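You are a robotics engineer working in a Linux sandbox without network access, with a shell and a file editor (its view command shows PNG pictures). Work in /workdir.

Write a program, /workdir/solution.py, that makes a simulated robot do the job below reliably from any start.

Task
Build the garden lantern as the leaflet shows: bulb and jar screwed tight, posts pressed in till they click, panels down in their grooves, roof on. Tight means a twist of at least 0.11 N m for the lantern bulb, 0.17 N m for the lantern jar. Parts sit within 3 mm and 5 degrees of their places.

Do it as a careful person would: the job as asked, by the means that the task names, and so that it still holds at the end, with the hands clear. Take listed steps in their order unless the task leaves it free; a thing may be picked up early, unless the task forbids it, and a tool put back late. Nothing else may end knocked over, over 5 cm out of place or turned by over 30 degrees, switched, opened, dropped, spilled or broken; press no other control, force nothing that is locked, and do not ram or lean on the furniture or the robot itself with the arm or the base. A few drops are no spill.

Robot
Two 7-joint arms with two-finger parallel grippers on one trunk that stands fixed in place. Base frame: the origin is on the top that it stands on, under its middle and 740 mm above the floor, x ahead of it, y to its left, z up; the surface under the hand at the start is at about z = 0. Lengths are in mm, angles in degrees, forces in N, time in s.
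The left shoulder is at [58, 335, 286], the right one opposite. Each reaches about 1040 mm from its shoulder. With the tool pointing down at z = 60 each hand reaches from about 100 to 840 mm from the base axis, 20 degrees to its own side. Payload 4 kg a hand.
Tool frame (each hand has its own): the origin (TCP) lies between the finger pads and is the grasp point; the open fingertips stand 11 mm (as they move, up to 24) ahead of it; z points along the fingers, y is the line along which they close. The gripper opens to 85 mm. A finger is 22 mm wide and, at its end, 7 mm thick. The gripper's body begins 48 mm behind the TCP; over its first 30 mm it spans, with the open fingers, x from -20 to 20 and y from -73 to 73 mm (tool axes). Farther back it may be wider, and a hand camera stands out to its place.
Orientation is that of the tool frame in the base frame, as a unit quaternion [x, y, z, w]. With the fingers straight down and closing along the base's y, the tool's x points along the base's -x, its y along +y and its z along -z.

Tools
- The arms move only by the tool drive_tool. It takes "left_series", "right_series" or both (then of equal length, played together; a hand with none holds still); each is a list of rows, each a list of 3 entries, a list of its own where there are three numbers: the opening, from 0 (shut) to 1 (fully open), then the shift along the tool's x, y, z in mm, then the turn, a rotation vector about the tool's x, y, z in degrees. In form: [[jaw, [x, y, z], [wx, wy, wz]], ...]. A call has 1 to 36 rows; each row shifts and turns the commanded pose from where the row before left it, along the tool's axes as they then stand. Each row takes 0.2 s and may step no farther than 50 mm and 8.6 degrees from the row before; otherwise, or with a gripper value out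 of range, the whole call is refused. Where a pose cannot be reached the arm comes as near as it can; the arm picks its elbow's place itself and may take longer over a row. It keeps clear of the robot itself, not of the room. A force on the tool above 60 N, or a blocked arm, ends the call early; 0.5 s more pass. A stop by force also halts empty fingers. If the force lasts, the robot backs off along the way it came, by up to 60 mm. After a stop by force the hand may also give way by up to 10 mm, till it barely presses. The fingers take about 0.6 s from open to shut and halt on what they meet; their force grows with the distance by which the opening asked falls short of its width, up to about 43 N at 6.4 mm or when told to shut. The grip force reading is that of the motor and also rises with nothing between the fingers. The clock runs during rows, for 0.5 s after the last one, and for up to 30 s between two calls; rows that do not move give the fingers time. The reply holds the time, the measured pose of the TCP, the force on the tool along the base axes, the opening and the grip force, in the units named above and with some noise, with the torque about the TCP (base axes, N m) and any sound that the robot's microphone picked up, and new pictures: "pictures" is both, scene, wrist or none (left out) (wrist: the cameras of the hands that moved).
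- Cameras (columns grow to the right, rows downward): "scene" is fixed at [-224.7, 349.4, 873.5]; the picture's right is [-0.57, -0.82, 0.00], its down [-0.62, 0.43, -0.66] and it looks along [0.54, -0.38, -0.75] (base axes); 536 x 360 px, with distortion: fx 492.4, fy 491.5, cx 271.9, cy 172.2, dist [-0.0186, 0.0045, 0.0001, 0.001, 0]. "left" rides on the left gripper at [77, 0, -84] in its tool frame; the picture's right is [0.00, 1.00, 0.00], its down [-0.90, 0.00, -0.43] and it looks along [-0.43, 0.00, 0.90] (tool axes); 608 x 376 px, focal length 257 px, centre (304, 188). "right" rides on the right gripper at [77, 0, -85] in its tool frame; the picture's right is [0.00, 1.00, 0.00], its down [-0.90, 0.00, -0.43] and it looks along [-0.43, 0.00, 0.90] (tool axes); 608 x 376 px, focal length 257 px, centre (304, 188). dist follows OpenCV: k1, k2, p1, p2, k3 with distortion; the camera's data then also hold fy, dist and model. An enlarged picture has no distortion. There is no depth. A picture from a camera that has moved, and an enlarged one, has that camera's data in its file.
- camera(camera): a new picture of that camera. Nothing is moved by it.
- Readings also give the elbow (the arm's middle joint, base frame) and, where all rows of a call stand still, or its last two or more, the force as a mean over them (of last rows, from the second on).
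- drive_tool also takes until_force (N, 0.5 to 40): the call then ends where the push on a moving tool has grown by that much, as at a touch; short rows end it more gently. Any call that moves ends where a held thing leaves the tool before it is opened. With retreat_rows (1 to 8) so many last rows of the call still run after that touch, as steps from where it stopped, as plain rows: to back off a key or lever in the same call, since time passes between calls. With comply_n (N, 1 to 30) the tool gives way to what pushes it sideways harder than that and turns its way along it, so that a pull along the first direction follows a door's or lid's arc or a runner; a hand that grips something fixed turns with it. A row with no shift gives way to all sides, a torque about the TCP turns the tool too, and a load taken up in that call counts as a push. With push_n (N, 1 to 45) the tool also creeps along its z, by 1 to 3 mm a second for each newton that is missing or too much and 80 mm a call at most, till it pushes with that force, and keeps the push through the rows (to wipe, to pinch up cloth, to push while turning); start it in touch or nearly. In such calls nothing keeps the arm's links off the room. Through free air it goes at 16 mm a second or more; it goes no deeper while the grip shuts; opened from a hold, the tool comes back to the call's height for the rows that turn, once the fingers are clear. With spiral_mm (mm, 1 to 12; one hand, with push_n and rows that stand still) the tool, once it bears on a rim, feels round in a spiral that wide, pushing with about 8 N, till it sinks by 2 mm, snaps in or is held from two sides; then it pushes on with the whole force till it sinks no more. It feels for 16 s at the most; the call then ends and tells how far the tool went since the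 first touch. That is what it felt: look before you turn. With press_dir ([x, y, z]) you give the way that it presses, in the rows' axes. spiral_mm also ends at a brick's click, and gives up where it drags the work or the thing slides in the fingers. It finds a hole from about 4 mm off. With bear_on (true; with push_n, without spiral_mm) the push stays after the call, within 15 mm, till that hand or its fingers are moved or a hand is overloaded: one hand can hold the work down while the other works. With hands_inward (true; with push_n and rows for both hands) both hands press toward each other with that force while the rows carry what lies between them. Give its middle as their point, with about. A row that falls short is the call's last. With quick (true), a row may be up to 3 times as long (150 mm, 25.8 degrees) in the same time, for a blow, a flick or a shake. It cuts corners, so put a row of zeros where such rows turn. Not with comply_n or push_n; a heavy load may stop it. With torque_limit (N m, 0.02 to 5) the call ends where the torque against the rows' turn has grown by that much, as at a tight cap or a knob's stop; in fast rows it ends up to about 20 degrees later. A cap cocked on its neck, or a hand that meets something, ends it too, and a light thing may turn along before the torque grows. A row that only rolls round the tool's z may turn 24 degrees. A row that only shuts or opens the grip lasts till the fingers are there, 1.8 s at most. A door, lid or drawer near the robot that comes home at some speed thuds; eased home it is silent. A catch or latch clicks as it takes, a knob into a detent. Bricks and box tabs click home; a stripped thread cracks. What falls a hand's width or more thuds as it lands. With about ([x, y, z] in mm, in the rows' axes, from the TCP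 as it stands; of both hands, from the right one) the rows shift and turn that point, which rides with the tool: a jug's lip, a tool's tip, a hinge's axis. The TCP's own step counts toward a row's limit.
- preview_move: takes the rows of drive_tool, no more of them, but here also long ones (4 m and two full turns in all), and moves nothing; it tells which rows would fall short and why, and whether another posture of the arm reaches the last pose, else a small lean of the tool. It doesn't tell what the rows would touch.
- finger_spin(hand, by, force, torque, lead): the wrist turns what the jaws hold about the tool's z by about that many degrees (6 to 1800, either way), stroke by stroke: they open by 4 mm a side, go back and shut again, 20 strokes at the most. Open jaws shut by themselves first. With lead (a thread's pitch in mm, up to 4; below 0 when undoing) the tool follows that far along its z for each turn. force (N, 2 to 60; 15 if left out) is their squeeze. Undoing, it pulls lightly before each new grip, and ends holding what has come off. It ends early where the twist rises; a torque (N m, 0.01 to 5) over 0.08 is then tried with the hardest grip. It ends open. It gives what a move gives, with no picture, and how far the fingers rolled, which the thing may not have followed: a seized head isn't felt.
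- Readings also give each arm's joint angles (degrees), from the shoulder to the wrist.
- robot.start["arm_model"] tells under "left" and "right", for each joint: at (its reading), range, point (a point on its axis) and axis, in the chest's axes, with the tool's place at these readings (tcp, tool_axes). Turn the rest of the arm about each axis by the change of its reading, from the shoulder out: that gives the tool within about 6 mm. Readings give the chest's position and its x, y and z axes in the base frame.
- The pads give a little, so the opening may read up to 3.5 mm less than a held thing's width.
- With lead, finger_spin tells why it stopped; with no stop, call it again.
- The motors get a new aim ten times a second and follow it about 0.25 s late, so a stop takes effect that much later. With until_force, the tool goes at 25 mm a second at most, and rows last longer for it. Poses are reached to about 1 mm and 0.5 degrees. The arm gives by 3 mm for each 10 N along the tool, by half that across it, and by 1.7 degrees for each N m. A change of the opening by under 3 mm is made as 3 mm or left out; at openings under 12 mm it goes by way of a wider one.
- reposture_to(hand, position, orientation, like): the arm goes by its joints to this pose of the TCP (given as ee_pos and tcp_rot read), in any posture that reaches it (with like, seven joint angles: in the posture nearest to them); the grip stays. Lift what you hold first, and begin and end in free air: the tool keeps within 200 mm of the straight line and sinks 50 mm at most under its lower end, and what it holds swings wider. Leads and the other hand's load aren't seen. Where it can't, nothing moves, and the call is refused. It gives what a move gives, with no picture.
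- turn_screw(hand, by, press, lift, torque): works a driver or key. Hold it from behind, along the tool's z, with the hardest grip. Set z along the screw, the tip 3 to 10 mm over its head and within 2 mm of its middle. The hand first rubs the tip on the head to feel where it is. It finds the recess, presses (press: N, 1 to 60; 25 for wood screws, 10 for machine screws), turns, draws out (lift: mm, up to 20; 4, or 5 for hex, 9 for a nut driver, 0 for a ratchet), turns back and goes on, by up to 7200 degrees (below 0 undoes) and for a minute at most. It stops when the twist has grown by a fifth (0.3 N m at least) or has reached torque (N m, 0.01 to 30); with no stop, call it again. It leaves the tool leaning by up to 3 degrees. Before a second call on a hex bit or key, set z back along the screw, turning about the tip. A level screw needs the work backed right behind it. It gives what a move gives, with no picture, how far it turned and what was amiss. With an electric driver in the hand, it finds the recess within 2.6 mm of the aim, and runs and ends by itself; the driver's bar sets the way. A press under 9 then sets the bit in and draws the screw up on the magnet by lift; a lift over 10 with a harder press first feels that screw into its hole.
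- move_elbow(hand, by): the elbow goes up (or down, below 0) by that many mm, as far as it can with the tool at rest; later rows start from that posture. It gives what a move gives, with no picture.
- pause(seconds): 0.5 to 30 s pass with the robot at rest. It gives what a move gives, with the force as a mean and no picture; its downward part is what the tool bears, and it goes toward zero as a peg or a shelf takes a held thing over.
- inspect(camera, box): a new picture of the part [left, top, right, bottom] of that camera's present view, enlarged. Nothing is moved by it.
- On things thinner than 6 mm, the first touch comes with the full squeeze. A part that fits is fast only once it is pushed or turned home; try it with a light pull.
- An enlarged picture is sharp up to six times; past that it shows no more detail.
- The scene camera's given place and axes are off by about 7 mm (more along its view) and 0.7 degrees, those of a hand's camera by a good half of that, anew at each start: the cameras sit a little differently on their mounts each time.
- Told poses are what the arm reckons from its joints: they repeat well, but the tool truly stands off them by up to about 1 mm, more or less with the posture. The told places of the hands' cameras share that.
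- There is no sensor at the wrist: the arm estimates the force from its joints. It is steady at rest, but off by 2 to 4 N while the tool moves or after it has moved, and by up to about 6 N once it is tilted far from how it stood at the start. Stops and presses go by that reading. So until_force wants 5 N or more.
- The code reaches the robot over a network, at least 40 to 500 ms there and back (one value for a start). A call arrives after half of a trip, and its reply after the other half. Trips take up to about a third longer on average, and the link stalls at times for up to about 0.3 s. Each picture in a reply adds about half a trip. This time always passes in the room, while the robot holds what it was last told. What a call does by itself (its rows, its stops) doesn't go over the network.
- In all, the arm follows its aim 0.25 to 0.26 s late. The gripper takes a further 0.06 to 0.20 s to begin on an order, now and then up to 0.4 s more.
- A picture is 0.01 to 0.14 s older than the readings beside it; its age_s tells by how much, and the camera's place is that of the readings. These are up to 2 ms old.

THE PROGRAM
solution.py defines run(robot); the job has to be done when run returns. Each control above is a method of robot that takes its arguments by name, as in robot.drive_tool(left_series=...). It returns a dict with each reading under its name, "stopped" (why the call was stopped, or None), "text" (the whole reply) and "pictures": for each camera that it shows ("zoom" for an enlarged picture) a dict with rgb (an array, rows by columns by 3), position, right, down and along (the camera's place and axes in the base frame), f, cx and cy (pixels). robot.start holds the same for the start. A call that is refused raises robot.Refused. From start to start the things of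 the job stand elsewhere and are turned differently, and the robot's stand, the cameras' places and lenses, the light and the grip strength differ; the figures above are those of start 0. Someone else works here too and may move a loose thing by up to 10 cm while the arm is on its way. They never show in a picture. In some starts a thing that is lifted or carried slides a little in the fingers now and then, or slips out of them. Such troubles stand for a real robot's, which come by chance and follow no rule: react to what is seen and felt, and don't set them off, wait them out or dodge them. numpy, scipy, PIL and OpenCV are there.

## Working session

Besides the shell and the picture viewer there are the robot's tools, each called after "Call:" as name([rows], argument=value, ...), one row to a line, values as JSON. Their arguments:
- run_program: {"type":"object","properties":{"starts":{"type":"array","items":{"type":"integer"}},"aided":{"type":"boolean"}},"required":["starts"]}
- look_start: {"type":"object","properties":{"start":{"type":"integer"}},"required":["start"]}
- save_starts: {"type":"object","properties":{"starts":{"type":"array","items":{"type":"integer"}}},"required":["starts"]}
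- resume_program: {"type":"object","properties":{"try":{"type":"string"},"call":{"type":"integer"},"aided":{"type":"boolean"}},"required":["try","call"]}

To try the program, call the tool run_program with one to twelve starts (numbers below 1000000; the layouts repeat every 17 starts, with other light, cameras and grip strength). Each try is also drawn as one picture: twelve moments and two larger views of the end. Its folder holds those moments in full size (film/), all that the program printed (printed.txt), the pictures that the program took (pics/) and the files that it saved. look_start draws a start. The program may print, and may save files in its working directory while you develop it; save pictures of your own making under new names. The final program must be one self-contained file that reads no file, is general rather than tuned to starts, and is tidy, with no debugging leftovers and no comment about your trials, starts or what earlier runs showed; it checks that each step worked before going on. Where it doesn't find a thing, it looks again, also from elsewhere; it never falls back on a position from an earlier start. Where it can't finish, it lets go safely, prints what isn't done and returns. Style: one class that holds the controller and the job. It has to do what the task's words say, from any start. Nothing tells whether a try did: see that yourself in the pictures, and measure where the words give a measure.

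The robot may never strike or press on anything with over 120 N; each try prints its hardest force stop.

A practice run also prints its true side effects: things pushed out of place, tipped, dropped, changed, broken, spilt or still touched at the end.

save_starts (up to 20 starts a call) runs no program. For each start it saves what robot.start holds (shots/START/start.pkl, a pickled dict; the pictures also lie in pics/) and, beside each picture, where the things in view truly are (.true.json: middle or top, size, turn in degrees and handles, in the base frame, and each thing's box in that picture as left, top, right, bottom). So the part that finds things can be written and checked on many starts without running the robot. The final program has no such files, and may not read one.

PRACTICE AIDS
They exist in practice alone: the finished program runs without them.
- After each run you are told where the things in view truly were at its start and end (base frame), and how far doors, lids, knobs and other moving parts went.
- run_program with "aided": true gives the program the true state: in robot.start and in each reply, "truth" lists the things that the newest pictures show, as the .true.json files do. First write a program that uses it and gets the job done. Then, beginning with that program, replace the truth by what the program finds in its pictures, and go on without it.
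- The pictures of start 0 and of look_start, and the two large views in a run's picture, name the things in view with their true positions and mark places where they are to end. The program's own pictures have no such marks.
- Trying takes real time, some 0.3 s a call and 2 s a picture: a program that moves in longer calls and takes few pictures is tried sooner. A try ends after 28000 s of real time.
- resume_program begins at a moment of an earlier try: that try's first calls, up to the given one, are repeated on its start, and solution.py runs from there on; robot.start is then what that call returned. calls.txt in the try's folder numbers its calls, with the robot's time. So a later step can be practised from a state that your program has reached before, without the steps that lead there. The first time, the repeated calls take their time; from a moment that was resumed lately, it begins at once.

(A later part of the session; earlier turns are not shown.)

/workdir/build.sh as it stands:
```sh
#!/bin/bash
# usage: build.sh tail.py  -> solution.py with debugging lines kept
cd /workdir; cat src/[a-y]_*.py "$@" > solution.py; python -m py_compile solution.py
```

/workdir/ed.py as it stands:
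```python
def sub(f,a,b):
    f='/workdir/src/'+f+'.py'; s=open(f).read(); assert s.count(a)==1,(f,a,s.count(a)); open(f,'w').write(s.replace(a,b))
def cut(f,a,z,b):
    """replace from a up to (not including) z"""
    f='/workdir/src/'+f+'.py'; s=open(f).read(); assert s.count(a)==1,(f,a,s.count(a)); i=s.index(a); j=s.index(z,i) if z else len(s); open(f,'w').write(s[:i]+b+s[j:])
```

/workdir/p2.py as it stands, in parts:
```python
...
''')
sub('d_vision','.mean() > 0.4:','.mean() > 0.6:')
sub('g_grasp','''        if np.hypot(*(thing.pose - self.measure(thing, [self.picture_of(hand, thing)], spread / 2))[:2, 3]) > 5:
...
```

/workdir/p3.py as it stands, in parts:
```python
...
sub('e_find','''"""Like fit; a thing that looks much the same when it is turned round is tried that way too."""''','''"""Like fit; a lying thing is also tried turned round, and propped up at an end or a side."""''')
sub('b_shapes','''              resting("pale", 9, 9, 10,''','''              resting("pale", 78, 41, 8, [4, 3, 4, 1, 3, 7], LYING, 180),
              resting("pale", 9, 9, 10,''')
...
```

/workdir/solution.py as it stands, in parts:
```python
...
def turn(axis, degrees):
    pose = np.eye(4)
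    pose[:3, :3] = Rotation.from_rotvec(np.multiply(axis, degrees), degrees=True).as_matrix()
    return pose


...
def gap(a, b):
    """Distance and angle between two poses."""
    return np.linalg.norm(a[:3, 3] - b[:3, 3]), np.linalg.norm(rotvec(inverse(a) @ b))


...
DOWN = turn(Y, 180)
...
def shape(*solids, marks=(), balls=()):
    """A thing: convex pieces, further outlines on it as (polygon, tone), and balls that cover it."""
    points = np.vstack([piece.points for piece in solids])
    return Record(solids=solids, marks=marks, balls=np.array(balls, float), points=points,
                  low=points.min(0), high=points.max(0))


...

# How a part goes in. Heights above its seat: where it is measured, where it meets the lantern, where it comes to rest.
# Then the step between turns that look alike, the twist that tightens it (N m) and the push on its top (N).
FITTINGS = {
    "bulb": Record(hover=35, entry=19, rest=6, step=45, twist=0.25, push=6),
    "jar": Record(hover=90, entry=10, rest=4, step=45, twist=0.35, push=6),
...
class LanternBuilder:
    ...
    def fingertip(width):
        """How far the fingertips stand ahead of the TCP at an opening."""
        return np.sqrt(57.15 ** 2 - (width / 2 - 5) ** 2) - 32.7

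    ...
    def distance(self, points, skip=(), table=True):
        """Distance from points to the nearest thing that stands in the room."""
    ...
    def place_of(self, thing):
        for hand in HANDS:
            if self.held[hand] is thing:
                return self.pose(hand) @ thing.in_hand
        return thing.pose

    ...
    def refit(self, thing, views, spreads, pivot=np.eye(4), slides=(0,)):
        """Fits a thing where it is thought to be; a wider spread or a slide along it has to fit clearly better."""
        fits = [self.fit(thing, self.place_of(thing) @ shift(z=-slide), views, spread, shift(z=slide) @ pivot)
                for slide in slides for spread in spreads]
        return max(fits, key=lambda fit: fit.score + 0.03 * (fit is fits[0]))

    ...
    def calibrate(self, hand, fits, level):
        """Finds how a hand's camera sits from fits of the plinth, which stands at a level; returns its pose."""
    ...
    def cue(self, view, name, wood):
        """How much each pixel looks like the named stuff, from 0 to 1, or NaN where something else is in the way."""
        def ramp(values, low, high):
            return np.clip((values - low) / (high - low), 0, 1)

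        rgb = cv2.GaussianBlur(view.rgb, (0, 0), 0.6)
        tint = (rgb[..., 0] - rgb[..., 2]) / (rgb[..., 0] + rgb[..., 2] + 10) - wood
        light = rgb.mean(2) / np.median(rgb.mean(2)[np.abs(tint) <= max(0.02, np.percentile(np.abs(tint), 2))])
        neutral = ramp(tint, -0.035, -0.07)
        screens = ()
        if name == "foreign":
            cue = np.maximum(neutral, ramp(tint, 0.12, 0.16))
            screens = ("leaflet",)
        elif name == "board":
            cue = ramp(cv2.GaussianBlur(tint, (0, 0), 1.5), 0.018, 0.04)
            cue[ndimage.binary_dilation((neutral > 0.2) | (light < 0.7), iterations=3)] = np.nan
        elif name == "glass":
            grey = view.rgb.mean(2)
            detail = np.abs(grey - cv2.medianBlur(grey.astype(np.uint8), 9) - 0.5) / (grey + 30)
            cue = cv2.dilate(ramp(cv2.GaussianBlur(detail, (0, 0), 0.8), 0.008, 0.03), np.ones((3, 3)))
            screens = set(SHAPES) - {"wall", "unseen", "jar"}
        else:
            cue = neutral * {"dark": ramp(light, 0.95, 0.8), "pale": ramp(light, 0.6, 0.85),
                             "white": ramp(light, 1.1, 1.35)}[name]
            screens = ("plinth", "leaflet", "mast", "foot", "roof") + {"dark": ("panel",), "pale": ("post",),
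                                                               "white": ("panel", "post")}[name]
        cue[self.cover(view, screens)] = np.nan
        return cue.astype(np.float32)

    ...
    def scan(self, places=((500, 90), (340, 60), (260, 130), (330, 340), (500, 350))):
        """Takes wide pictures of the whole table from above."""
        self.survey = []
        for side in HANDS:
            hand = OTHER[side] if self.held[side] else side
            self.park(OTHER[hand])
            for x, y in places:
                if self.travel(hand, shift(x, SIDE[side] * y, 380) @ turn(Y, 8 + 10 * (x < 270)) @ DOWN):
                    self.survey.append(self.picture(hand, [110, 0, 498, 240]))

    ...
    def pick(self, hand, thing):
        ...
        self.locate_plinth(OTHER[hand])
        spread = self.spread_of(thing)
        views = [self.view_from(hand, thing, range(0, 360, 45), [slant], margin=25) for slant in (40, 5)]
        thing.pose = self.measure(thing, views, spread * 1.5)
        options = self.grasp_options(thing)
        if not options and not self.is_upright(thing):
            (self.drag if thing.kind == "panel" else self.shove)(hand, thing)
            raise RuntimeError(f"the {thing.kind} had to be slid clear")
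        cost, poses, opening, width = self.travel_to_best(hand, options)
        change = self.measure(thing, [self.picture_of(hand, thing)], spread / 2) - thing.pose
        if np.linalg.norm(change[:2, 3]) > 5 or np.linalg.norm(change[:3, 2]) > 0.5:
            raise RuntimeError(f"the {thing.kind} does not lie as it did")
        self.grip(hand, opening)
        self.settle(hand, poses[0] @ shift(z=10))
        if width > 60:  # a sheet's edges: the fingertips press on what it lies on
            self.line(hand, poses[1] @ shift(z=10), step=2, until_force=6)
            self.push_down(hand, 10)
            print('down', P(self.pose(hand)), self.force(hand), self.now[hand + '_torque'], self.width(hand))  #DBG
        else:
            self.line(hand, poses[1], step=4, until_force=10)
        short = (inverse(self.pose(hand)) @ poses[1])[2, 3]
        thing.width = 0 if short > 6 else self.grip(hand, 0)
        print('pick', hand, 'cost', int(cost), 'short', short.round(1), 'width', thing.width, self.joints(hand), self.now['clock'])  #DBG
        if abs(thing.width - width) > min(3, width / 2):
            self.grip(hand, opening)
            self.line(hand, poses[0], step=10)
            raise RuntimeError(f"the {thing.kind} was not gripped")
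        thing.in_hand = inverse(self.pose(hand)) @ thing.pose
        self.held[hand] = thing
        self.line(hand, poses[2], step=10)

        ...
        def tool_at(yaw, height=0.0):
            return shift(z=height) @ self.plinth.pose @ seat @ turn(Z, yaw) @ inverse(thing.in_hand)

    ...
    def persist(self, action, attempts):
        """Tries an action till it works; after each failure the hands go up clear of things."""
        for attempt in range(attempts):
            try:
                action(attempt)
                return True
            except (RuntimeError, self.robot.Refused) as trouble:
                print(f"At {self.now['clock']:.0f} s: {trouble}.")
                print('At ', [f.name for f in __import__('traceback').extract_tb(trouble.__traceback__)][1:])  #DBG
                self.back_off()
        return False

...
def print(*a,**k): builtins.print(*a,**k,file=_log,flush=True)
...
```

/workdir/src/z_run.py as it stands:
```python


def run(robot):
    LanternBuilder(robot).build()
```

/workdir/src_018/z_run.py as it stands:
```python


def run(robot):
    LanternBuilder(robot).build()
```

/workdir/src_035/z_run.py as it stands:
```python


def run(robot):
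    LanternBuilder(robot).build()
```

```bash
cd /workdir && python - <<'E'
from ed import *
sub('f_look','''        """Takes wide pictures of the whole table from above."""
        self.survey = []
''','''        """Takes wide pictures of the whole table from above, each further time from somewhat other places."""
        places = places + self.random.uniform(-30, 30, np.shape(places)) * bool(self.survey)
        self.survey = []
''')
sub('g_grasp','cost, poses, opening, width = self.travel_to_best','_, poses, opening, width = self.travel_to_best')
sub('g_grasp',"'cost', int(cost), ","'cost', int(_), ")
sub('h_job','except (RuntimeError, self.robot.Refused) as trouble','except (RuntimeError, ValueError, cv2.error, self.robot.Refused) as trouble')
sub('e_find','''            screens = ("plinth", "leaflet", "mast", "foot", "roof") + {"dark": ("panel",), "pale": ("post",),
                                                               "white": ("panel", "post")}[name]
''','''            screens = {"dark": ("panel",), "pale": ("post",), "white": ("panel", "post")}[name]
            screens += ("plinth", "leaflet", "mast", "foot", "roof")
''')
E
cat > final.sh <<'E'
#!/bin/bash
cd /workdir; cat src/[a-z]_*.py | grep -v '#DBG' > solution.py; python -m py_compile solution.py
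E
chmod +x final.sh; ./final.sh; wc solution.py; python -m pyflakes solution.py 2>&1 | head; awk 'length>120{print FILENAME": "FNR": "length}' solution.py | wc -l; awk 'length>125{print FNR": "length}' solution.py; grep -n "print(\|open(\|dbg\|pickle" solution.py
python - <<'E'
import ast,re
s=open('/workdir/solution.py').read();t=ast.parse(s)
for n in ast.walk(t):
    if isinstance(n,ast.FunctionDef):
        if len(re.findall(r'\b'+n.name+r'\b',s))<2: print('unused def',n.name)
        st={x.id for x in ast.walk(n) if isinstance(x,ast.Name) and isinstance(x.ctx,ast.Store)}|{a.arg for a in n.args.args}
        ld={x.id for x in ast.walk(n) if isinstance(x,ast.Name) and isinstance(x.ctx,ast.Load)}
        if st-ld-{'_'}: print(n.name,st-ld-{'_'})
for n in t.body:
    if isinstance(n,ast.Assign):
        for x in ast.walk(n.targets[0]):
            if isinstance(x,ast.Name) and len(re.findall(r'\b'+x.id+r'\b',s))<2: print('unused',x.id)
E
```

```text
 1428  9471 81361 solution.py
python3.13: No module named pyflakes
18
857: 131
1187: 126
1238: 129
1397:                print(f"At {self.now['clock']:.0f} s: {trouble}.")
1424:        print(f"Not done: {undone}." if undone else "The lantern is built.")
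unused def run
unused def __init__
```

```bash
cd /workdir && awk 'length>120{print FNR": "$0}' solution.py
```

```text
128: PANEL_FACE = [(x * a, y, z * b) for a, b in ((40.6, 53.5), (38.3, 56)) for x, y, z in grid([-1, 1], [-1.5, 1.5], [-1, 1])]
142:                  stack(circle, (41.7, -47.3), (43.5, -44.3), (43.5, -32.5)), balls=grid([0], [0], [-27, -9, 9, 27], [29])),
193:     "jar": Record(width=51.6, depth=28, roll=30, rake=0, lean=24, sides=((0, 51.6, 17), (-12, 51.6, 14), (6, 51.6, 13))),
198: LEAST_SCORE = {"plinth": 0.45, "bulb": 0.32, "jar": 0.5, "post": 0.58, "panel": 0.66, "roof": 0.5}  # of a fit that counts
553:         local = apply(inverse(self.pose(hand) @ self.mount[hand]) @ self.place_of(thing), self.shapes[thing.kind].points)
663:                       strengths=0.7 * peaks ** 2 / (peaks ** 2 + 5 ** 2) + 0.3 * peaks / (peaks.max(1, keepdims=True) + 3),
696:                 change = np.linalg.solve(weighted @ slopes + np.diag(spread ** -2), weighted @ targets - drift / spread ** 2)
719:             tries = np.vstack([best, best.repeat(25, 0) + self.random.normal(size=(1000, 6)) * width * 2 * blur / reach])
857:                     pose = min((pose @ turn(Z, yaw) for yaw in range(0, 360, 90)), key=lambda each: gap(each, self.plinth.pose)[1])
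864:             is_new = all(gap(thing.pose, other.pose)[0] > (150 if kind == "board" else 25) for other in self.all_of(kind))
901:         poses = [shift(380, SIDE[hand] * y, 400) @ turn(Z, yaw) @ DOWN for y, yaw in grid((420, 380), range(0, 360, 90))]
966:         return self.calibrate(hand, [self.fit(self.plinth, seen, [view], [1, 1, 1, 0.3, 0.3, 0.5]) for view in views], level)
999:             holder = max(options, key=lambda each: self.fit(each, each.pose, self.survey, [1, 1, 1, 0.1, 0.1, 0.3]).score)
1105:                     poses = [frame(tip + way * (behind + along) + Z * (self.fingertip(0) + up), -Z, np.cross(way, Z * side))
1126:         free = self.distance(points + corners[:, :, None], [each for each in self.things if each.kind != "leaflet"], False)
1187:         fit = self.refit(thing, views, [[play, 0.2, play, 0.15, play, 0.5] for play in (2, 5, 12)], pads, range(0, depth, 10))
1238:                 poses = [shift(z=30) @ shown, shown, tool_at(yaw, fitting.hover), tool_at(yaw), tool_at(last), tool_at(last, 60)]
1329:         """Presses with shut fingers on what is at a point, from start mm up; returns how high it then stands over it."""
```

```bash
cd /workdir && cp solution.py /tmp/before.py && python - <<'E'
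from ed import *
def wrap(f,a,b,n): sub(f,a+' '+b,a+'\n'+' '*n+b)
wrap('b_shapes','(38.3, 56))','for x, y, z',14)
wrap('b_shapes','(43.5, -32.5)),','balls=grid',17)
sub('b_shapes','lean=24, sides=((0, 51.6','lean=24,\n                  sides=((0, 51.6')
sub('b_shapes','LEAST_SCORE = {','# The least score of a fit that counts.\nLEAST_SCORE = {')
sub('b_shapes','}  # of a fit that counts','}')
sub('b_shapes','}\n# The least score','}\n\n# The least score')
sub('b_shapes','''81)])}


# How a part goes in''','''81)])}

# How a part goes in''')
wrap('d_vision','@ self.place_of(thing),','self.shapes[thing.kind].points)',22)
wrap('d_vision','(peaks ** 2 + 5 ** 2)','+ 0.3 * peaks',22)
wrap('d_vision','np.diag(spread ** -2),','weighted @ targets',41)
sub('d_vision','''            tries = np.vstack([best, best.repeat(25, 0) + self.random.normal(size=(1000, 6)) * width * 2 * blur / reach])
''','''            scatter = self.random.normal(size=(1000, 6)) * width * 2 * blur / reach
            tries = np.vstack([best, best.repeat(25, 0) + scatter])
''')
wrap('e_find','for yaw in range(0, 360, 90)),','key=lambda each: gap(each',31)
wrap('e_find','if kind == "board" else 25)','for other in',25)
wrap('f_look','@ turn(Z, yaw) @ DOWN','for y, yaw in',17)
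sub('f_look','''        return self.calibrate(hand, [self.fit(self.plinth, seen, [view], [1, 1, 1, 0.3, 0.3, 0.5]) for view in views], level)
''','''        fits = [self.fit(self.plinth, seen, [view], [1, 1, 1, 0.3, 0.3, 0.5]) for view in views]
        return self.calibrate(hand, fits, level)
''')
sub('f_look','''            holder = max(options, key=lambda each: self.fit(each, each.pose, self.survey, [1, 1, 1, 0.1, 0.1, 0.3]).score)
''','''            scores = [self.fit(each, each.pose, self.survey, [1, 1, 1, 0.1, 0.1, 0.3]).score for each in options]
            holder = options[np.argmax(scores)]
''')
wrap('g_grasp','Z * (self.fingertip(0) + up),','-Z, np.cross(way',35)
sub('g_grasp','''        free = self.distance(points + corners[:, :, None], [each for each in self.things if each.kind != "leaflet"], False)
''','''        all_but_leaflet = [each for each in self.things if each.kind != "leaflet"]
        free = self.distance(points + corners[:, :, None], all_but_leaflet, table=False)
''')
sub('g_grasp','''        fit = self.refit(thing, views, [[play, 0.2, play, 0.15, play, 0.5] for play in (2, 5, 12)], pads, range(0, depth, 10))
''','''        spreads = [[play, 0.2, play, 0.15, play, 0.5] for play in (2, 5, 12)]
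        fit = self.refit(thing, views, spreads, pads, range(0, depth, 10))
''')
wrap('h_job','tool_at(yaw, fitting.hover), tool_at(yaw),','tool_at(last), tool_at',25)
sub('h_job','Presses with shut fingers on what is at a point, from start mm up; returns how high it then stands over it.','Presses with shut fingers on what is at a point, from start mm up; returns its height over the point.')
E
./final.sh; awk 'length>120{print FNR": "$0}' solution.py; wc -l solution.py; rm -rf src_043; cp -r src src_043; cp solution.py final_043.py
```

```text
1445 solution.py
```

Call:
run_program(starts=[102,103,104,105,106,107,108,109,110,111])

```text
start 102: the program ran to its end; ended at 1357 s after 592 calls; force stops 0; side effects: none; picture: runs/043_start102/film.png
truly, at the start (base frame, mm): lantern plinth middle [330.0, -36.0, 40.0], turned 95.0 degrees; pierced panel middle [241.0, 244.0, 65.0], turned -95.0 degrees; pierced panel middle [301.0, 239.0, 65.0], turned -95.0 degrees; pierced panel middle [361.0, 234.0, 65.0], turned -95.0 degrees; pierced panel middle [420.0, 229.0, 65.0], turned -95.0 degrees; lantern roof middle [423.0, -386.0, 44.0], turned -106.0 degrees; lantern bulb middle [191.0, 93.0, 25.0], turned -166.0 degrees; lantern jar middle [336.0, 131.0, 35.0], turned 51.0 degrees; grooved post middle [218.0, -244.0, 77.0], turned -88.0 degrees; grooved post middle [220.0, -298.0, 77.0], turned -88.0 degrees; grooved post middle [222.0, -352.0, 77.0], turned -88.0 degrees; grooved post middle [224.0, -406.0, 77.0], turned -88.0 degrees; lantern leaflet middle [601.0, -68.0, 133.0], turned -91.0 degrees; post board middle [316.0, -322.0, 14.0], turned -88.0 degrees; panel board middle [327.0, 192.0, 16.0], turned -95.0 degrees
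truly, at the end (base frame, mm): lantern plinth middle [330.0, -36.0, 40.0], turned 95.0 degrees; pierced panel middle [374.0, -33.0, 102.0], turned 95.0 degrees; pierced panel middle [285.0, -40.0, 102.0], turned -85.0 degrees; pierced panel middle [326.0, 9.0, 102.0], turned -175.0 degrees; pierced panel middle [333.0, -81.0, 102.0], turned -175.0 degrees; lantern roof middle [329.0, -36.0, 186.0], turned 5.0 degrees; lantern jar middle [330.0, -36.0, 97.0], turned -72.0 degrees; grooved post middle [378.0, -77.0, 95.0], turned -85.0 degrees; grooved post middle [289.0, -85.0, 95.0], turned -85.0 degrees; grooved post middle [281.0, 5.0, 95.0], turned -85.0 degrees; post board middle [316.0, -322.0, 14.0], turned -88.0 degrees
At 842 s: the panel is not where it was.
The lantern is built.

start 103: the program ran to its end; ended at 1274 s after 525 calls; force stops 0; side effects: none; picture: runs/043_start103/film.png
truly, at the start (base frame, mm): lantern plinth middle [388.0, -64.0, 40.0], turned 99.0 degrees; pierced panel middle [248.0, 255.0, 65.0], turned -87.0 degrees; pierced panel middle [308.0, 258.0, 65.0], turned -87.0 degrees; pierced panel middle [368.0, 261.0, 65.0], turned -87.0 degrees; pierced panel middle [428.0, 265.0, 65.0], turned -87.0 degrees; lantern roof middle [368.0, -330.0, 45.0], turned 7.0 degrees; lantern bulb middle [298.0, 105.0, 25.0], turned -38.0 degrees; lantern jar middle [319.0, 45.0, 26.0], turned 39.0 degrees; grooved post middle [242.0, -218.0, 77.0], turned -96.0 degrees; grooved post middle [236.0, -272.0, 77.0], turned -96.0 degrees; grooved post middle [230.0, -325.0, 77.0], turned -96.0 degrees; grooved post middle [224.0, -379.0, 77.0], turned -96.0 degrees; lantern leaflet middle [613.0, -74.0, 133.0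], turned -89.0 degrees; panel board middle [340.0, 215.0, 16.0], turned -87.0 degrees; post board middle [328.0, -309.0, 14.0], turned -96.0 degrees
truly, at the end (base frame, mm): lantern plinth middle [388.0, -64.0, 40.0], turned 99.0 degrees; pierced panel middle [344.0, -71.0, 102.0], turned -81.0 degrees; pierced panel middle [395.0, -108.0, 102.0], turned -170.0 degrees; pierced panel middle [432.0, -57.0, 102.0], turned -81.0 degrees; lantern roof middle [389.0, -64.0, 186.0], turned 9.0 degrees; lantern bulb middle [388.0, -64.0, 91.0], turned -91.0 degrees; lantern jar middle [388.0, -64.0, 97.0], turned 178.0 degrees; grooved post middle [440.0, -101.0, 95.0], turned -170.0 degrees; grooved post middle [351.0, -116.0, 95.0], turned -80.0 degrees; post board middle [327.0, -309.0, 14.0], turned -96.0 degrees; panel board middle [340.0, 215.0, 16.0], turned -87.0 degrees
The lantern is built.

start 104: the program ran to its end; ended at 1250 s after 565 calls; force stops 0; side effects: none; picture: runs/043_start104/film.png
truly, at the start (base frame, mm): lantern plinth middle [233.0, -8.0, 40.0], turned -141.0 degrees; pierced panel middle [182.0, 261.0, 65.0], turned -92.0 degrees; pierced panel middle [242.0, 259.0, 65.0], turned -92.0 degrees; pierced panel middle [302.0, 257.0, 65.0], turned -92.0 degrees; pierced panel middle [362.0, 255.0, 65.0], turned -92.0 degrees; lantern roof middle [325.0, -190.0, 45.0], turned 85.0 degrees; lantern bulb middle [168.0, 147.0, 24.0], turned -25.0 degrees; lantern jar middle [323.0, 127.0, 35.0], turned -64.0 degrees; grooved post middle [195.0, -263.0, 77.0], turned -90.0 degrees; grooved post middle [195.0, -317.0, 77.0], turned -90.0 degrees; grooved post middle [195.0, -371.0, 77.0], turned -90.0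 degrees; lantern leaflet middle [560.0, -29.0, 133.0], turned -91.0 degrees; panel board middle [271.0, 213.0, 16.0], turned -92.0 degrees; post board middle [290.0, -290.0, 14.0], turned -90.0 degrees
truly, at the end (base frame, mm): lantern plinth middle [233.0, -8.0, 40.0], turned -141.0 degrees; pierced panel middle [198.0, -37.0, 102.0], turned 129.0 degrees; pierced panel middle [261.0, -43.0, 102.0], turned -141.0 degrees; pierced panel middle [268.0, 21.0, 102.0], turned 129.0 degrees; lantern roof middle [233.0, -7.0, 186.0], turned 129.0 degrees; lantern jar middle [233.0, -8.0, 97.0], turned 7.0 degrees; grooved post middle [226.0, -71.0, 95.0], turned -51.0 degrees; grooved post middle [170.0, -1.0, 95.0], turned -141.0 degrees; post board middle [290.0, -290.0, 14.0], turned -90.0 degrees; panel board middle [271.0, 213.0, 16.0], turned -92.0 degrees
The lantern is built.

start 105: the program ran to its end; ended at 1165 s after 560 calls; force stops 0; side effects: none; picture: runs/043_start105/film.png
truly, at the start (base frame, mm): lantern plinth middle [307.0, -39.0, 40.0], turned -93.0 degrees; pierced panel middle [258.0, 318.0, 65.0], turned -106.0 degrees; pierced panel middle [315.0, 301.0, 65.0], turned -106.0 degrees; pierced panel middle [373.0, 285.0, 65.0], turned -106.0 degrees; pierced panel middle [431.0, 269.0, 65.0], turned -106.0 degrees; lantern roof middle [352.0, -352.0, 45.0], turned -15.0 degrees; lantern bulb middle [301.0, 159.0, 25.0], turned -14.0 degrees; lantern jar middle [411.0, 139.0, 35.0], turned 43.0 degrees; grooved post middle [203.0, -214.0, 77.0], turned -84.0 degrees; grooved post middle [209.0, -267.0, 77.0], turned -84.0 degrees; grooved post middle [215.0, -321.0, 77.0], turned -84.0 degrees; grooved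 post middle [220.0, -375.0, 77.0], turned -84.0 degrees; panel board middle [332.0, 250.0, 16.0], turned -106.0 degrees; lantern leaflet middle [606.0, -58.0, 133.0], turned -91.0 degrees; post board middle [306.0, -284.0, 14.0], turned -84.0 degrees
truly, at the end (base frame, mm): lantern plinth middle [308.0, -42.0, 40.0], turned -95.0 degrees; pierced panel middle [303.0, -87.0, 102.0], turned 175.0 degrees; pierced panel middle [353.0, -46.0, 102.0], turned -95.0 degrees; pierced panel middle [312.0, 2.0, 102.0], turned 175.0 degrees; lantern roof middle [307.0, -42.0, 186.0], turned -5.0 degrees; lantern bulb middle [308.0, -42.0, 91.0], turned -11.0 degrees; lantern jar middle [308.0, -42.0, 97.0], turned -84.0 degrees; grooved post middle [349.0, -91.0, 95.0], turned -95.0 degrees; grooved post middle [259.0, -83.0, 95.0], turned -95.0 degrees; post board middle [306.0, -284.0, 14.0], turned -84.0 degrees; panel board middle [332.0, 250.0, 16.0], turned -106.0 degrees
At 443 s: the jar does not go in.
The lantern is built.

start 106: the program ran to its end; ended at 1427 s after 677 calls; force stops 0; side effects: none; picture: runs/043_start106/film.png
truly, at the start (base frame, mm): lantern plinth middle [298.0, 92.0, 40.0], turned -120.0 degrees; pierced panel middle [228.0, 373.0, 65.0], turned -83.0 degrees; pierced panel middle [287.0, 381.0, 65.0], turned -83.0 degrees; pierced panel middle [347.0, 389.0, 65.0], turned -83.0 degrees; pierced panel middle [406.0, 397.0, 65.0], turned -83.0 degrees; lantern roof middle [375.0, -140.0, 45.0], turned 48.0 degrees; lantern bulb middle [474.0, 226.0, 15.0], turned -38.0 degrees; lantern jar middle [371.0, 276.0, 57.0], turned -83.0 degrees; grooved post middle [239.0, -126.0, 77.0], turned -94.0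 degrees; grooved post middle [236.0, -180.0, 77.0], turned -94.0 degrees; grooved post middle [232.0, -234.0, 77.0], turned -94.0 degrees; grooved post middle [229.0, -288.0, 77.0], turned -94.0 degrees; panel board middle [323.0, 340.0, 16.0], turned -83.0 degrees; lantern leaflet middle [608.0, 51.0, 133.0], turned -88.0 degrees; post board middle [329.0, -213.0, 14.0], turned -94.0 degrees
truly, at the end (base frame, mm): lantern plinth middle [298.0, 92.0, 40.0], turned -121.0 degrees; pierced panel middle [336.0, 70.0, 102.0], turned -121.0 degrees; pierced panel middle [275.0, 54.0, 102.0], turned 149.0 degrees; pierced panel middle [321.0, 131.0, 102.0], turned 149.0 degrees; lantern roof middle [298.0, 93.0, 186.0], turned 59.0 degrees; lantern bulb middle [298.0, 92.0, 91.0], turned -132.0 degrees; lantern jar middle [298.0, 92.0, 97.0], turned -23.0 degrees; grooved post middle [359.0, 108.0, 95.0], turned -31.0 degrees; grooved post middle [313.0, 31.0, 95.0], turned 59.0 degrees; grooved post middle [236.0, 77.0, 95.0], turned -121.0 degrees; panel board middle [323.0, 340.0, 16.0], turned -82.0 degrees; post board middle [329.0, -213.0, 14.0], turned -94.0 degrees
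At 872 s: the panel was not gripped.
At 1032 s: the left hand finds no way to where it should go.
The lantern is built.

start 107: the program ran to its end; ended at 1085 s after 529 calls; force stops 0; side effects: none; picture: runs/043_start107/film.png
truly, at the start (base frame, mm): lantern plinth middle [370.0, -70.0, 40.0], turned -74.0 degrees; pierced panel middle [252.0, 301.0, 65.0], turned -96.0 degrees; pierced panel middle [311.0, 295.0, 65.0], turned -96.0 degrees; pierced panel middle [371.0, 289.0, 65.0], turned -96.0 degrees; pierced panel middle [431.0, 283.0, 65.0], turned -96.0 degrees; lantern roof middle [380.0, -373.0, 45.0], turned 173.0 degrees; lantern bulb middle [444.0, 155.0, 25.0], turned 143.0 degrees; lantern jar middle [305.0, 160.0, 35.0], turned 106.0 degrees; grooved post middle [224.0, -242.0, 77.0], turned -95.0 degrees; grooved post middle [219.0, -296.0, 77.0], turned -95.0 degrees; grooved post middle [214.0, -350.0, 77.0], turned -95.0 degrees; grooved post middle [209.0, -404.0, 77.0], turned -95.0 degrees; lantern leaflet middle [616.0, -36.0, 133.0], turned -91.0 degrees; panel board middle [337.0, 247.0, 16.0], turned -96.0 degrees; post board middle [311.0, -332.0, 14.0], turned -95.0 degrees
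truly, at the end (base frame, mm): lantern plinth middle [370.0, -71.0, 40.0], turned -74.0 degrees; pierced panel middle [358.0, -28.0, 102.0], turned 16.0 degrees; pierced panel middle [327.0, -83.0, 102.0], turned 106.0 degrees; pierced panel middle [383.0, -114.0, 102.0], turned -164.0 degrees; pierced panel middle [414.0, -58.0, 102.0], turned -74.0 degrees; lantern roof middle [371.0, -71.0, 186.0], turned -164.0 degrees; lantern bulb middle [370.0, -71.0, 91.0], turned -102.0 degrees; lantern jar middle [370.0, -71.0, 97.0], turned 30.0 degrees; grooved post middle [426.0, -101.0, 95.0], turned -164.0 degrees; grooved post middle [340.0, -126.0, 95.0], turned -164.0 degrees; post board middle [311.0, -332.0, 14.0], turned -95.0 degrees; panel board middle [337.0, 247.0, 16.0], turned -96.0 degrees
The lantern is built.

start 108: the program ran to its end; ended at 2390 s after 954 calls; force stops 0; side effects: none; picture: runs/043_start108/film.png
truly, at the start (base frame, mm): lantern plinth middle [292.0, 51.0, 40.0], turned -46.0 degrees; pierced panel middle [248.0, 375.0, 65.0], turned -88.0 degrees; pierced panel middle [308.0, 378.0, 65.0], turned -88.0 degrees; pierced panel middle [368.0, 380.0, 65.0], turned -88.0 degrees; pierced panel middle [428.0, 383.0, 65.0], turned -88.0 degrees; lantern roof middle [357.0, -303.0, 44.0], turned 68.0 degrees; lantern bulb middle [284.0, 289.0, 25.0], turned -118.0 degrees; lantern jar middle [410.0, 258.0, 35.0], turned -161.0 degrees; grooved post middle [208.0, -113.0, 77.0], turned -86.0 degrees; grooved post middle [212.0, -167.0, 77.0], turned -86.0 degrees; grooved post middle [215.0, -221.0, 77.0], turned -86.0 degrees; grooved post middle [219.0, -275.0, 77.0], turned -86.0 degrees; panel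 board middle [340.0, 334.0, 16.0], turned -88.0 degrees; lantern leaflet middle [603.0, 28.0, 133.0], turned -91.0 degrees; post board middle [308.0, -188.0, 14.0], turned -86.0 degrees
truly, at the end (base frame, mm): lantern plinth middle [291.0, 52.0, 40.0], turned -46.0 degrees; pierced panel middle [248.0, 375.0, 65.0], turned -88.0 degrees; pierced panel middle [308.0, 378.0, 65.0], turned -88.0 degrees; pierced panel middle [368.0, 380.0, 65.0], turned -88.0 degrees; pierced panel middle [428.0, 383.0, 65.0], turned -88.0 degrees; lantern roof middle [357.0, -303.0, 44.0], turned 68.0 degrees; lantern bulb middle [291.0, 52.0, 91.0], turned 138.0 degrees; lantern jar middle [291.0, 52.0, 97.0], turned -76.0 degrees; grooved post middle [208.0, -113.0, 77.0], turned -86.0 degrees; grooved post middle [212.0, -167.0, 77.0], turned -86.0 degrees; grooved post middle [545.0, -319.0, 8.0], turned 179.0 degrees; grooved post middle [293.0, 115.0, 95.0], turned -136.0 degrees; panel board middle [340.0, 334.0, 16.0], turned -88.0 degrees; post board middle [308.0, -188.0, 14.0], turned -86.0 degrees
At 216 s: the left hand finds no way to where it should go.
At 810 s: the post does not go in.
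At 856 s: the post does not go in.
At 979 s: the post does not go in.
At 1025 s: the post does not go in.
At 1142 s: the post does not go in.
At 1207 s: the post stood askew.
At 1352 s: the post stood askew.
At 1491 s: the post does not go in.
At 1536 s: the post does not go in.
At 1660 s: the post does not go in.
At 1718 s: the post stood askew.
At 1837 s: the post does not go in.
At 1883 s: the post does not go in.
At 2008 s: the post does not go in.
At 2054 s: the post does not go in.
At 2173 s: the post does not go in.
At 2219 s: the post does not go in.
At 2339 s: the post does not go in.
At 2349 s: the plinth is not where it was.
Not done: post, post, post, panel, panel, panel, panel, roof.

start 109: the program ran to its end; ended at 1209 s after 557 calls; force stops 0; side effects: none; picture: runs/043_start109/film.png
truly, at the start (base frame, mm): lantern plinth middle [270.0, -40.0, 40.0], turned 32.0 degrees; pierced panel middle [242.0, 248.0, 65.0], turned -92.0 degrees; pierced panel middle [302.0, 245.0, 65.0], turned -92.0 degrees; pierced panel middle [362.0, 243.0, 65.0], turned -92.0 degrees; pierced panel middle [422.0, 240.0, 65.0], turned -92.0 degrees; lantern roof middle [364.0, -378.0, 45.0], turned -25.0 degrees; lantern bulb middle [299.0, 349.0, 14.0], turned 104.0 degrees; lantern jar middle [202.0, 126.0, 35.0], turned 1.0 degrees; grooved post middle [209.0, -240.0, 77.0], turned -76.0 degrees; grooved post middle [221.0, -292.0, 77.0], turned -76.0 degrees; grooved post middle [234.0, -345.0, 77.0], turned -76.0 degrees; grooved post middle [246.0, -397.0, 77.0], turned -76.0 degrees; lantern leaflet middle [606.0, -40.0, 133.0], turned -89.0 degrees; panel board middle [330.0, 199.0, 16.0], turned -92.0 degrees; post board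 middle [320.0, -296.0, 14.0], turned -76.0 degrees
truly, at the end (base frame, mm): lantern plinth middle [270.0, -40.0, 40.0], turned 32.0 degrees; pierced panel middle [247.0, -1.0, 102.0], turned -148.0 degrees; pierced panel middle [231.0, -63.0, 102.0], turned 122.0 degrees; pierced panel middle [294.0, -79.0, 102.0], turned -149.0 degrees; pierced panel middle [308.0, -16.0, 102.0], turned 121.0 degrees; lantern roof middle [270.0, -41.0, 186.0], turned 32.0 degrees; lantern bulb middle [270.0, -40.0, 91.0], turned -47.0 degrees; lantern jar middle [270.0, -40.0, 97.0], turned -90.0 degrees; grooved post middle [255.0, -102.0, 95.0], turned -58.0 degrees; grooved post middle [208.0, -25.0, 95.0], turned -148.0 degrees; grooved post middle [285.0, 22.0, 95.0], turned 121.0 degrees; post board middle [320.0, -296.0, 14.0], turned -76.0 degrees; panel board middle [329.0, 199.0, 16.0], turned -92.0 degrees
The lantern is built.

start 110: the program ran to its end; ended at 1293 s after 534 calls; force stops 0; side effects: none; picture: runs/043_start110/film.png
truly, at the start (base frame, mm): lantern plinth middle [283.0, 5.0, 40.0], turned 118.0 degrees; pierced panel middle [248.0, 292.0, 65.0], turned -87.0 degrees; pierced panel middle [308.0, 296.0, 65.0], turned -87.0 degrees; pierced panel middle [368.0, 299.0, 65.0], turned -87.0 degrees; pierced panel middle [428.0, 302.0, 65.0], turned -87.0 degrees; lantern roof middle [365.0, -203.0, 45.0], turned -109.0 degrees; lantern bulb middle [490.0, 122.0, 15.0], turned -51.0 degrees; lantern jar middle [375.0, 170.0, 35.0], turned -19.0 degrees; grooved post middle [219.0, -143.0, 77.0], turned -90.0 degrees; grooved post middle [219.0, -197.0, 77.0], turned -90.0 degrees; grooved post middle [219.0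, -251.0, 77.0], turned -90.0 degrees; grooved post middle [220.0, -305.0, 77.0], turned -90.0 degrees; lantern leaflet middle [616.0, 63.0, 133.0], turned -89.0 degrees; post board middle [314.0, -224.0, 14.0], turned -90.0 degrees; panel board middle [341.0, 253.0, 16.0], turned -87.0 degrees
truly, at the end (base frame, mm): lantern plinth middle [282.0, 5.0, 40.0], turned 118.0 degrees; pierced panel middle [261.0, 45.0, 102.0], turned -151.0 degrees; pierced panel middle [243.0, -16.0, 102.0], turned 118.0 degrees; pierced panel middle [304.0, -34.0, 102.0], turned -152.0 degrees; pierced panel middle [322.0, 26.0, 102.0], turned 118.0 degrees; lantern roof middle [282.0, 4.0, 186.0], turned -62.0 degrees; lantern bulb middle [282.0, 5.0, 91.0], turned 175.0 degrees; lantern jar middle [282.0, 5.0, 97.0], turned 87.0 degrees; grooved post middle [343.0, -13.0, 95.0], turned -61.0 degrees; grooved post middle [264.0, -56.0, 95.0], turned -152.0 degrees; panel board middle [340.0, 253.0, 16.0], turned -87.0 degrees; post board middle [315.0, -224.0, 14.0], turned -90.0 degrees
The lantern is built.

start 111: the program ran to its end; ended at 1377 s after 583 calls; force stops 0; side effects: none; picture: runs/043_start111/film.png
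truly, at the start (base frame, mm): lantern plinth middle [301.0, 24.0, 40.0], turned -13.0 degrees; pierced panel middle [200.0, 355.0, 65.0], turned -90.0 degrees; pierced panel middle [260.0, 355.0, 65.0], turned -90.0 degrees; pierced panel middle [320.0, 355.0, 65.0], turned -90.0 degrees; pierced panel middle [380.0, 355.0, 65.0], turned -90.0 degrees; lantern roof middle [300.0, -254.0, 45.0], turned -13.0 degrees; lantern bulb middle [215.0, 275.0, 24.0], turned 100.0 degrees; lantern jar middle [213.0, 129.0, 26.0], turned -96.0 degrees; grooved post middle [175.0, -141.0, 77.0], turned -87.0 degrees; grooved post middle [178.0, -195.0, 77.0], turned -87.0 degrees; grooved post middle [181.0, -249.0, 77.0], turned -87.0 degrees; grooved post middle [184.0, -303.0, 77.0], turned -87.0 degrees; lantern leaflet middle [557.0, -55.0, 133.0], turned -87.0 degrees; post board middle [275.0, -217.0, 14.0], turned -87.0 degrees; panel board middle [290.0, 310.0, 16.0], turned -90.0 degrees
truly, at the end (base frame, mm): lantern plinth middle [301.0, 24.0, 40.0], turned -13.0 degrees; pierced panel middle [257.0, 35.0, 102.0], turned -103.0 degrees; pierced panel middle [291.0, -20.0, 102.0], turned -13.0 degrees; pierced panel middle [312.0, 68.0, 102.0], turned 167.0 degrees; lantern roof middle [301.0, 24.0, 186.0], turned -13.0 degrees; grooved post middle [247.0, -10.0, 95.0], turned -103.0 degrees; grooved post middle [268.0, 78.0, 95.0], turned -103.0 degrees; panel board middle [290.0, 310.0, 16.0], turned -90.0 degrees; post board middle [275.0, -217.0, 14.0], turned -87.0 degrees
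The lantern is built.
```

View /workdir/runs/043_start108/film.png

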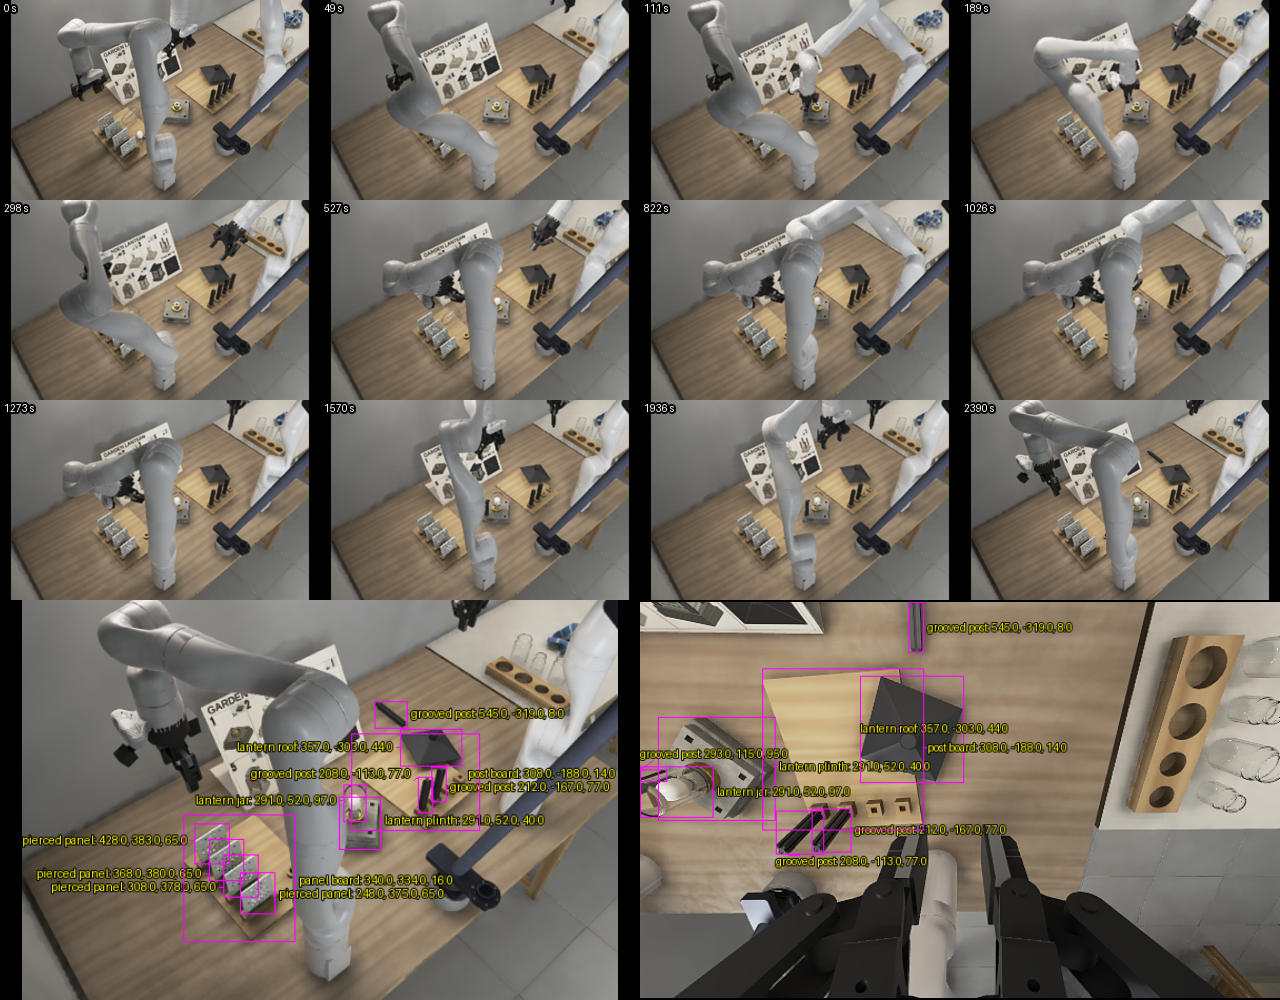

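```bash
cd /workdir && ls runs/043_start108 runs/043_start108/pics | head -30; ls runs/043_start108/pics | wc -l; awk '$2>735 && $2<815' runs/043_start108/calls.txt | tr '\n' ';'
```

```text
runs/043_start108:
calls.txt
film
film.png
pics
printed.txt
solution.py

runs/043_start108/pics:
000_left.json
000_left.png
000_right.json
000_right.png
000_scene.json
000_scene.png
015_zoom.json
015_zoom.png
019_zoom.json
019_zoom.png
022_zoom.json
022_zoom.png
028_zoom.json
028_zoom.png
030_zoom.json
030_zoom.png
034_zoom.json
034_zoom.png
037_zoom.json
037_zoom.png
039_zoom.json
488
274 740.2 s drive_tool;275 740.6 s inspect;276 746.6 s drive_tool;277 747.0 s inspect;278 748.9 s drive_tool;279 750.6 s drive_tool;280 752.1 s drive_tool;281 755.8 s drive_tool;282 757.4 s drive_tool;283 761.5 s drive_tool;284 761.8 s inspect;285 764.9 s reposture_to;286 768.7 s reposture_to;287 770.4 s reposture_to;288 771.9 s drive_tool;289 774.4 s drive_tool;290 774.9 s inspect;291 775.5 s inspect;292 776.5 s inspect;293 777.1 s inspect;294 780.6 s drive_tool;295 783.2 s drive_tool;296 784.8 s drive_tool;297 786.3 s drive_tool;298 788.6 s drive_tool;299 806.1 s drive_tool;300 807.7 s drive_tool;301 810.2 s drive_tool;302 811.7 s drive_tool;303 813.8 s drive_tool;304 814.2 s inspect;
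```

```bash
cd /workdir && ./build.sh dbg.py src/z_run.py && python - <<'E'
import cv2,numpy as np
ims=[cv2.imread(f'runs/043_start108/pics/{n}_zoom.png') for n in (290,291,292,293)]
cv2.imwrite('v/a.png',np.vstack([np.hstack(ims[:2]),np.hstack(ims[2:])]))
E
```

```text
[ WARN:0@0.009] global loadsave.cpp:275 findDecoder imread_('runs/043_start108/pics/290_zoom.png'): can't open/read file: check file path/integrity
[ WARN:0@0.009] global loadsave.cpp:275 findDecoder imread_('runs/043_start108/pics/291_zoom.png'): can't open/read file: check file path/integrity
[ WARN:0@0.009] global loadsave.cpp:275 findDecoder imread_('runs/043_start108/pics/292_zoom.png'): can't open/read file: check file path/integrity
[ WARN:0@0.009] global loadsave.cpp:275 findDecoder imread_('runs/043_start108/pics/293_zoom.png'): can't open/read file: check file path/integrity
Traceback (most recent call last):
  File "<stdin>", line 3, in <module>
cv2.error: OpenCV(4.12.0) :-1: error: (-5:Bad argument) in function 'imwrite'
> Overload resolution failed:
>  - img data type = object is not supported
>  - Expected Ptr<cv::UMat> for argument 'img'
```

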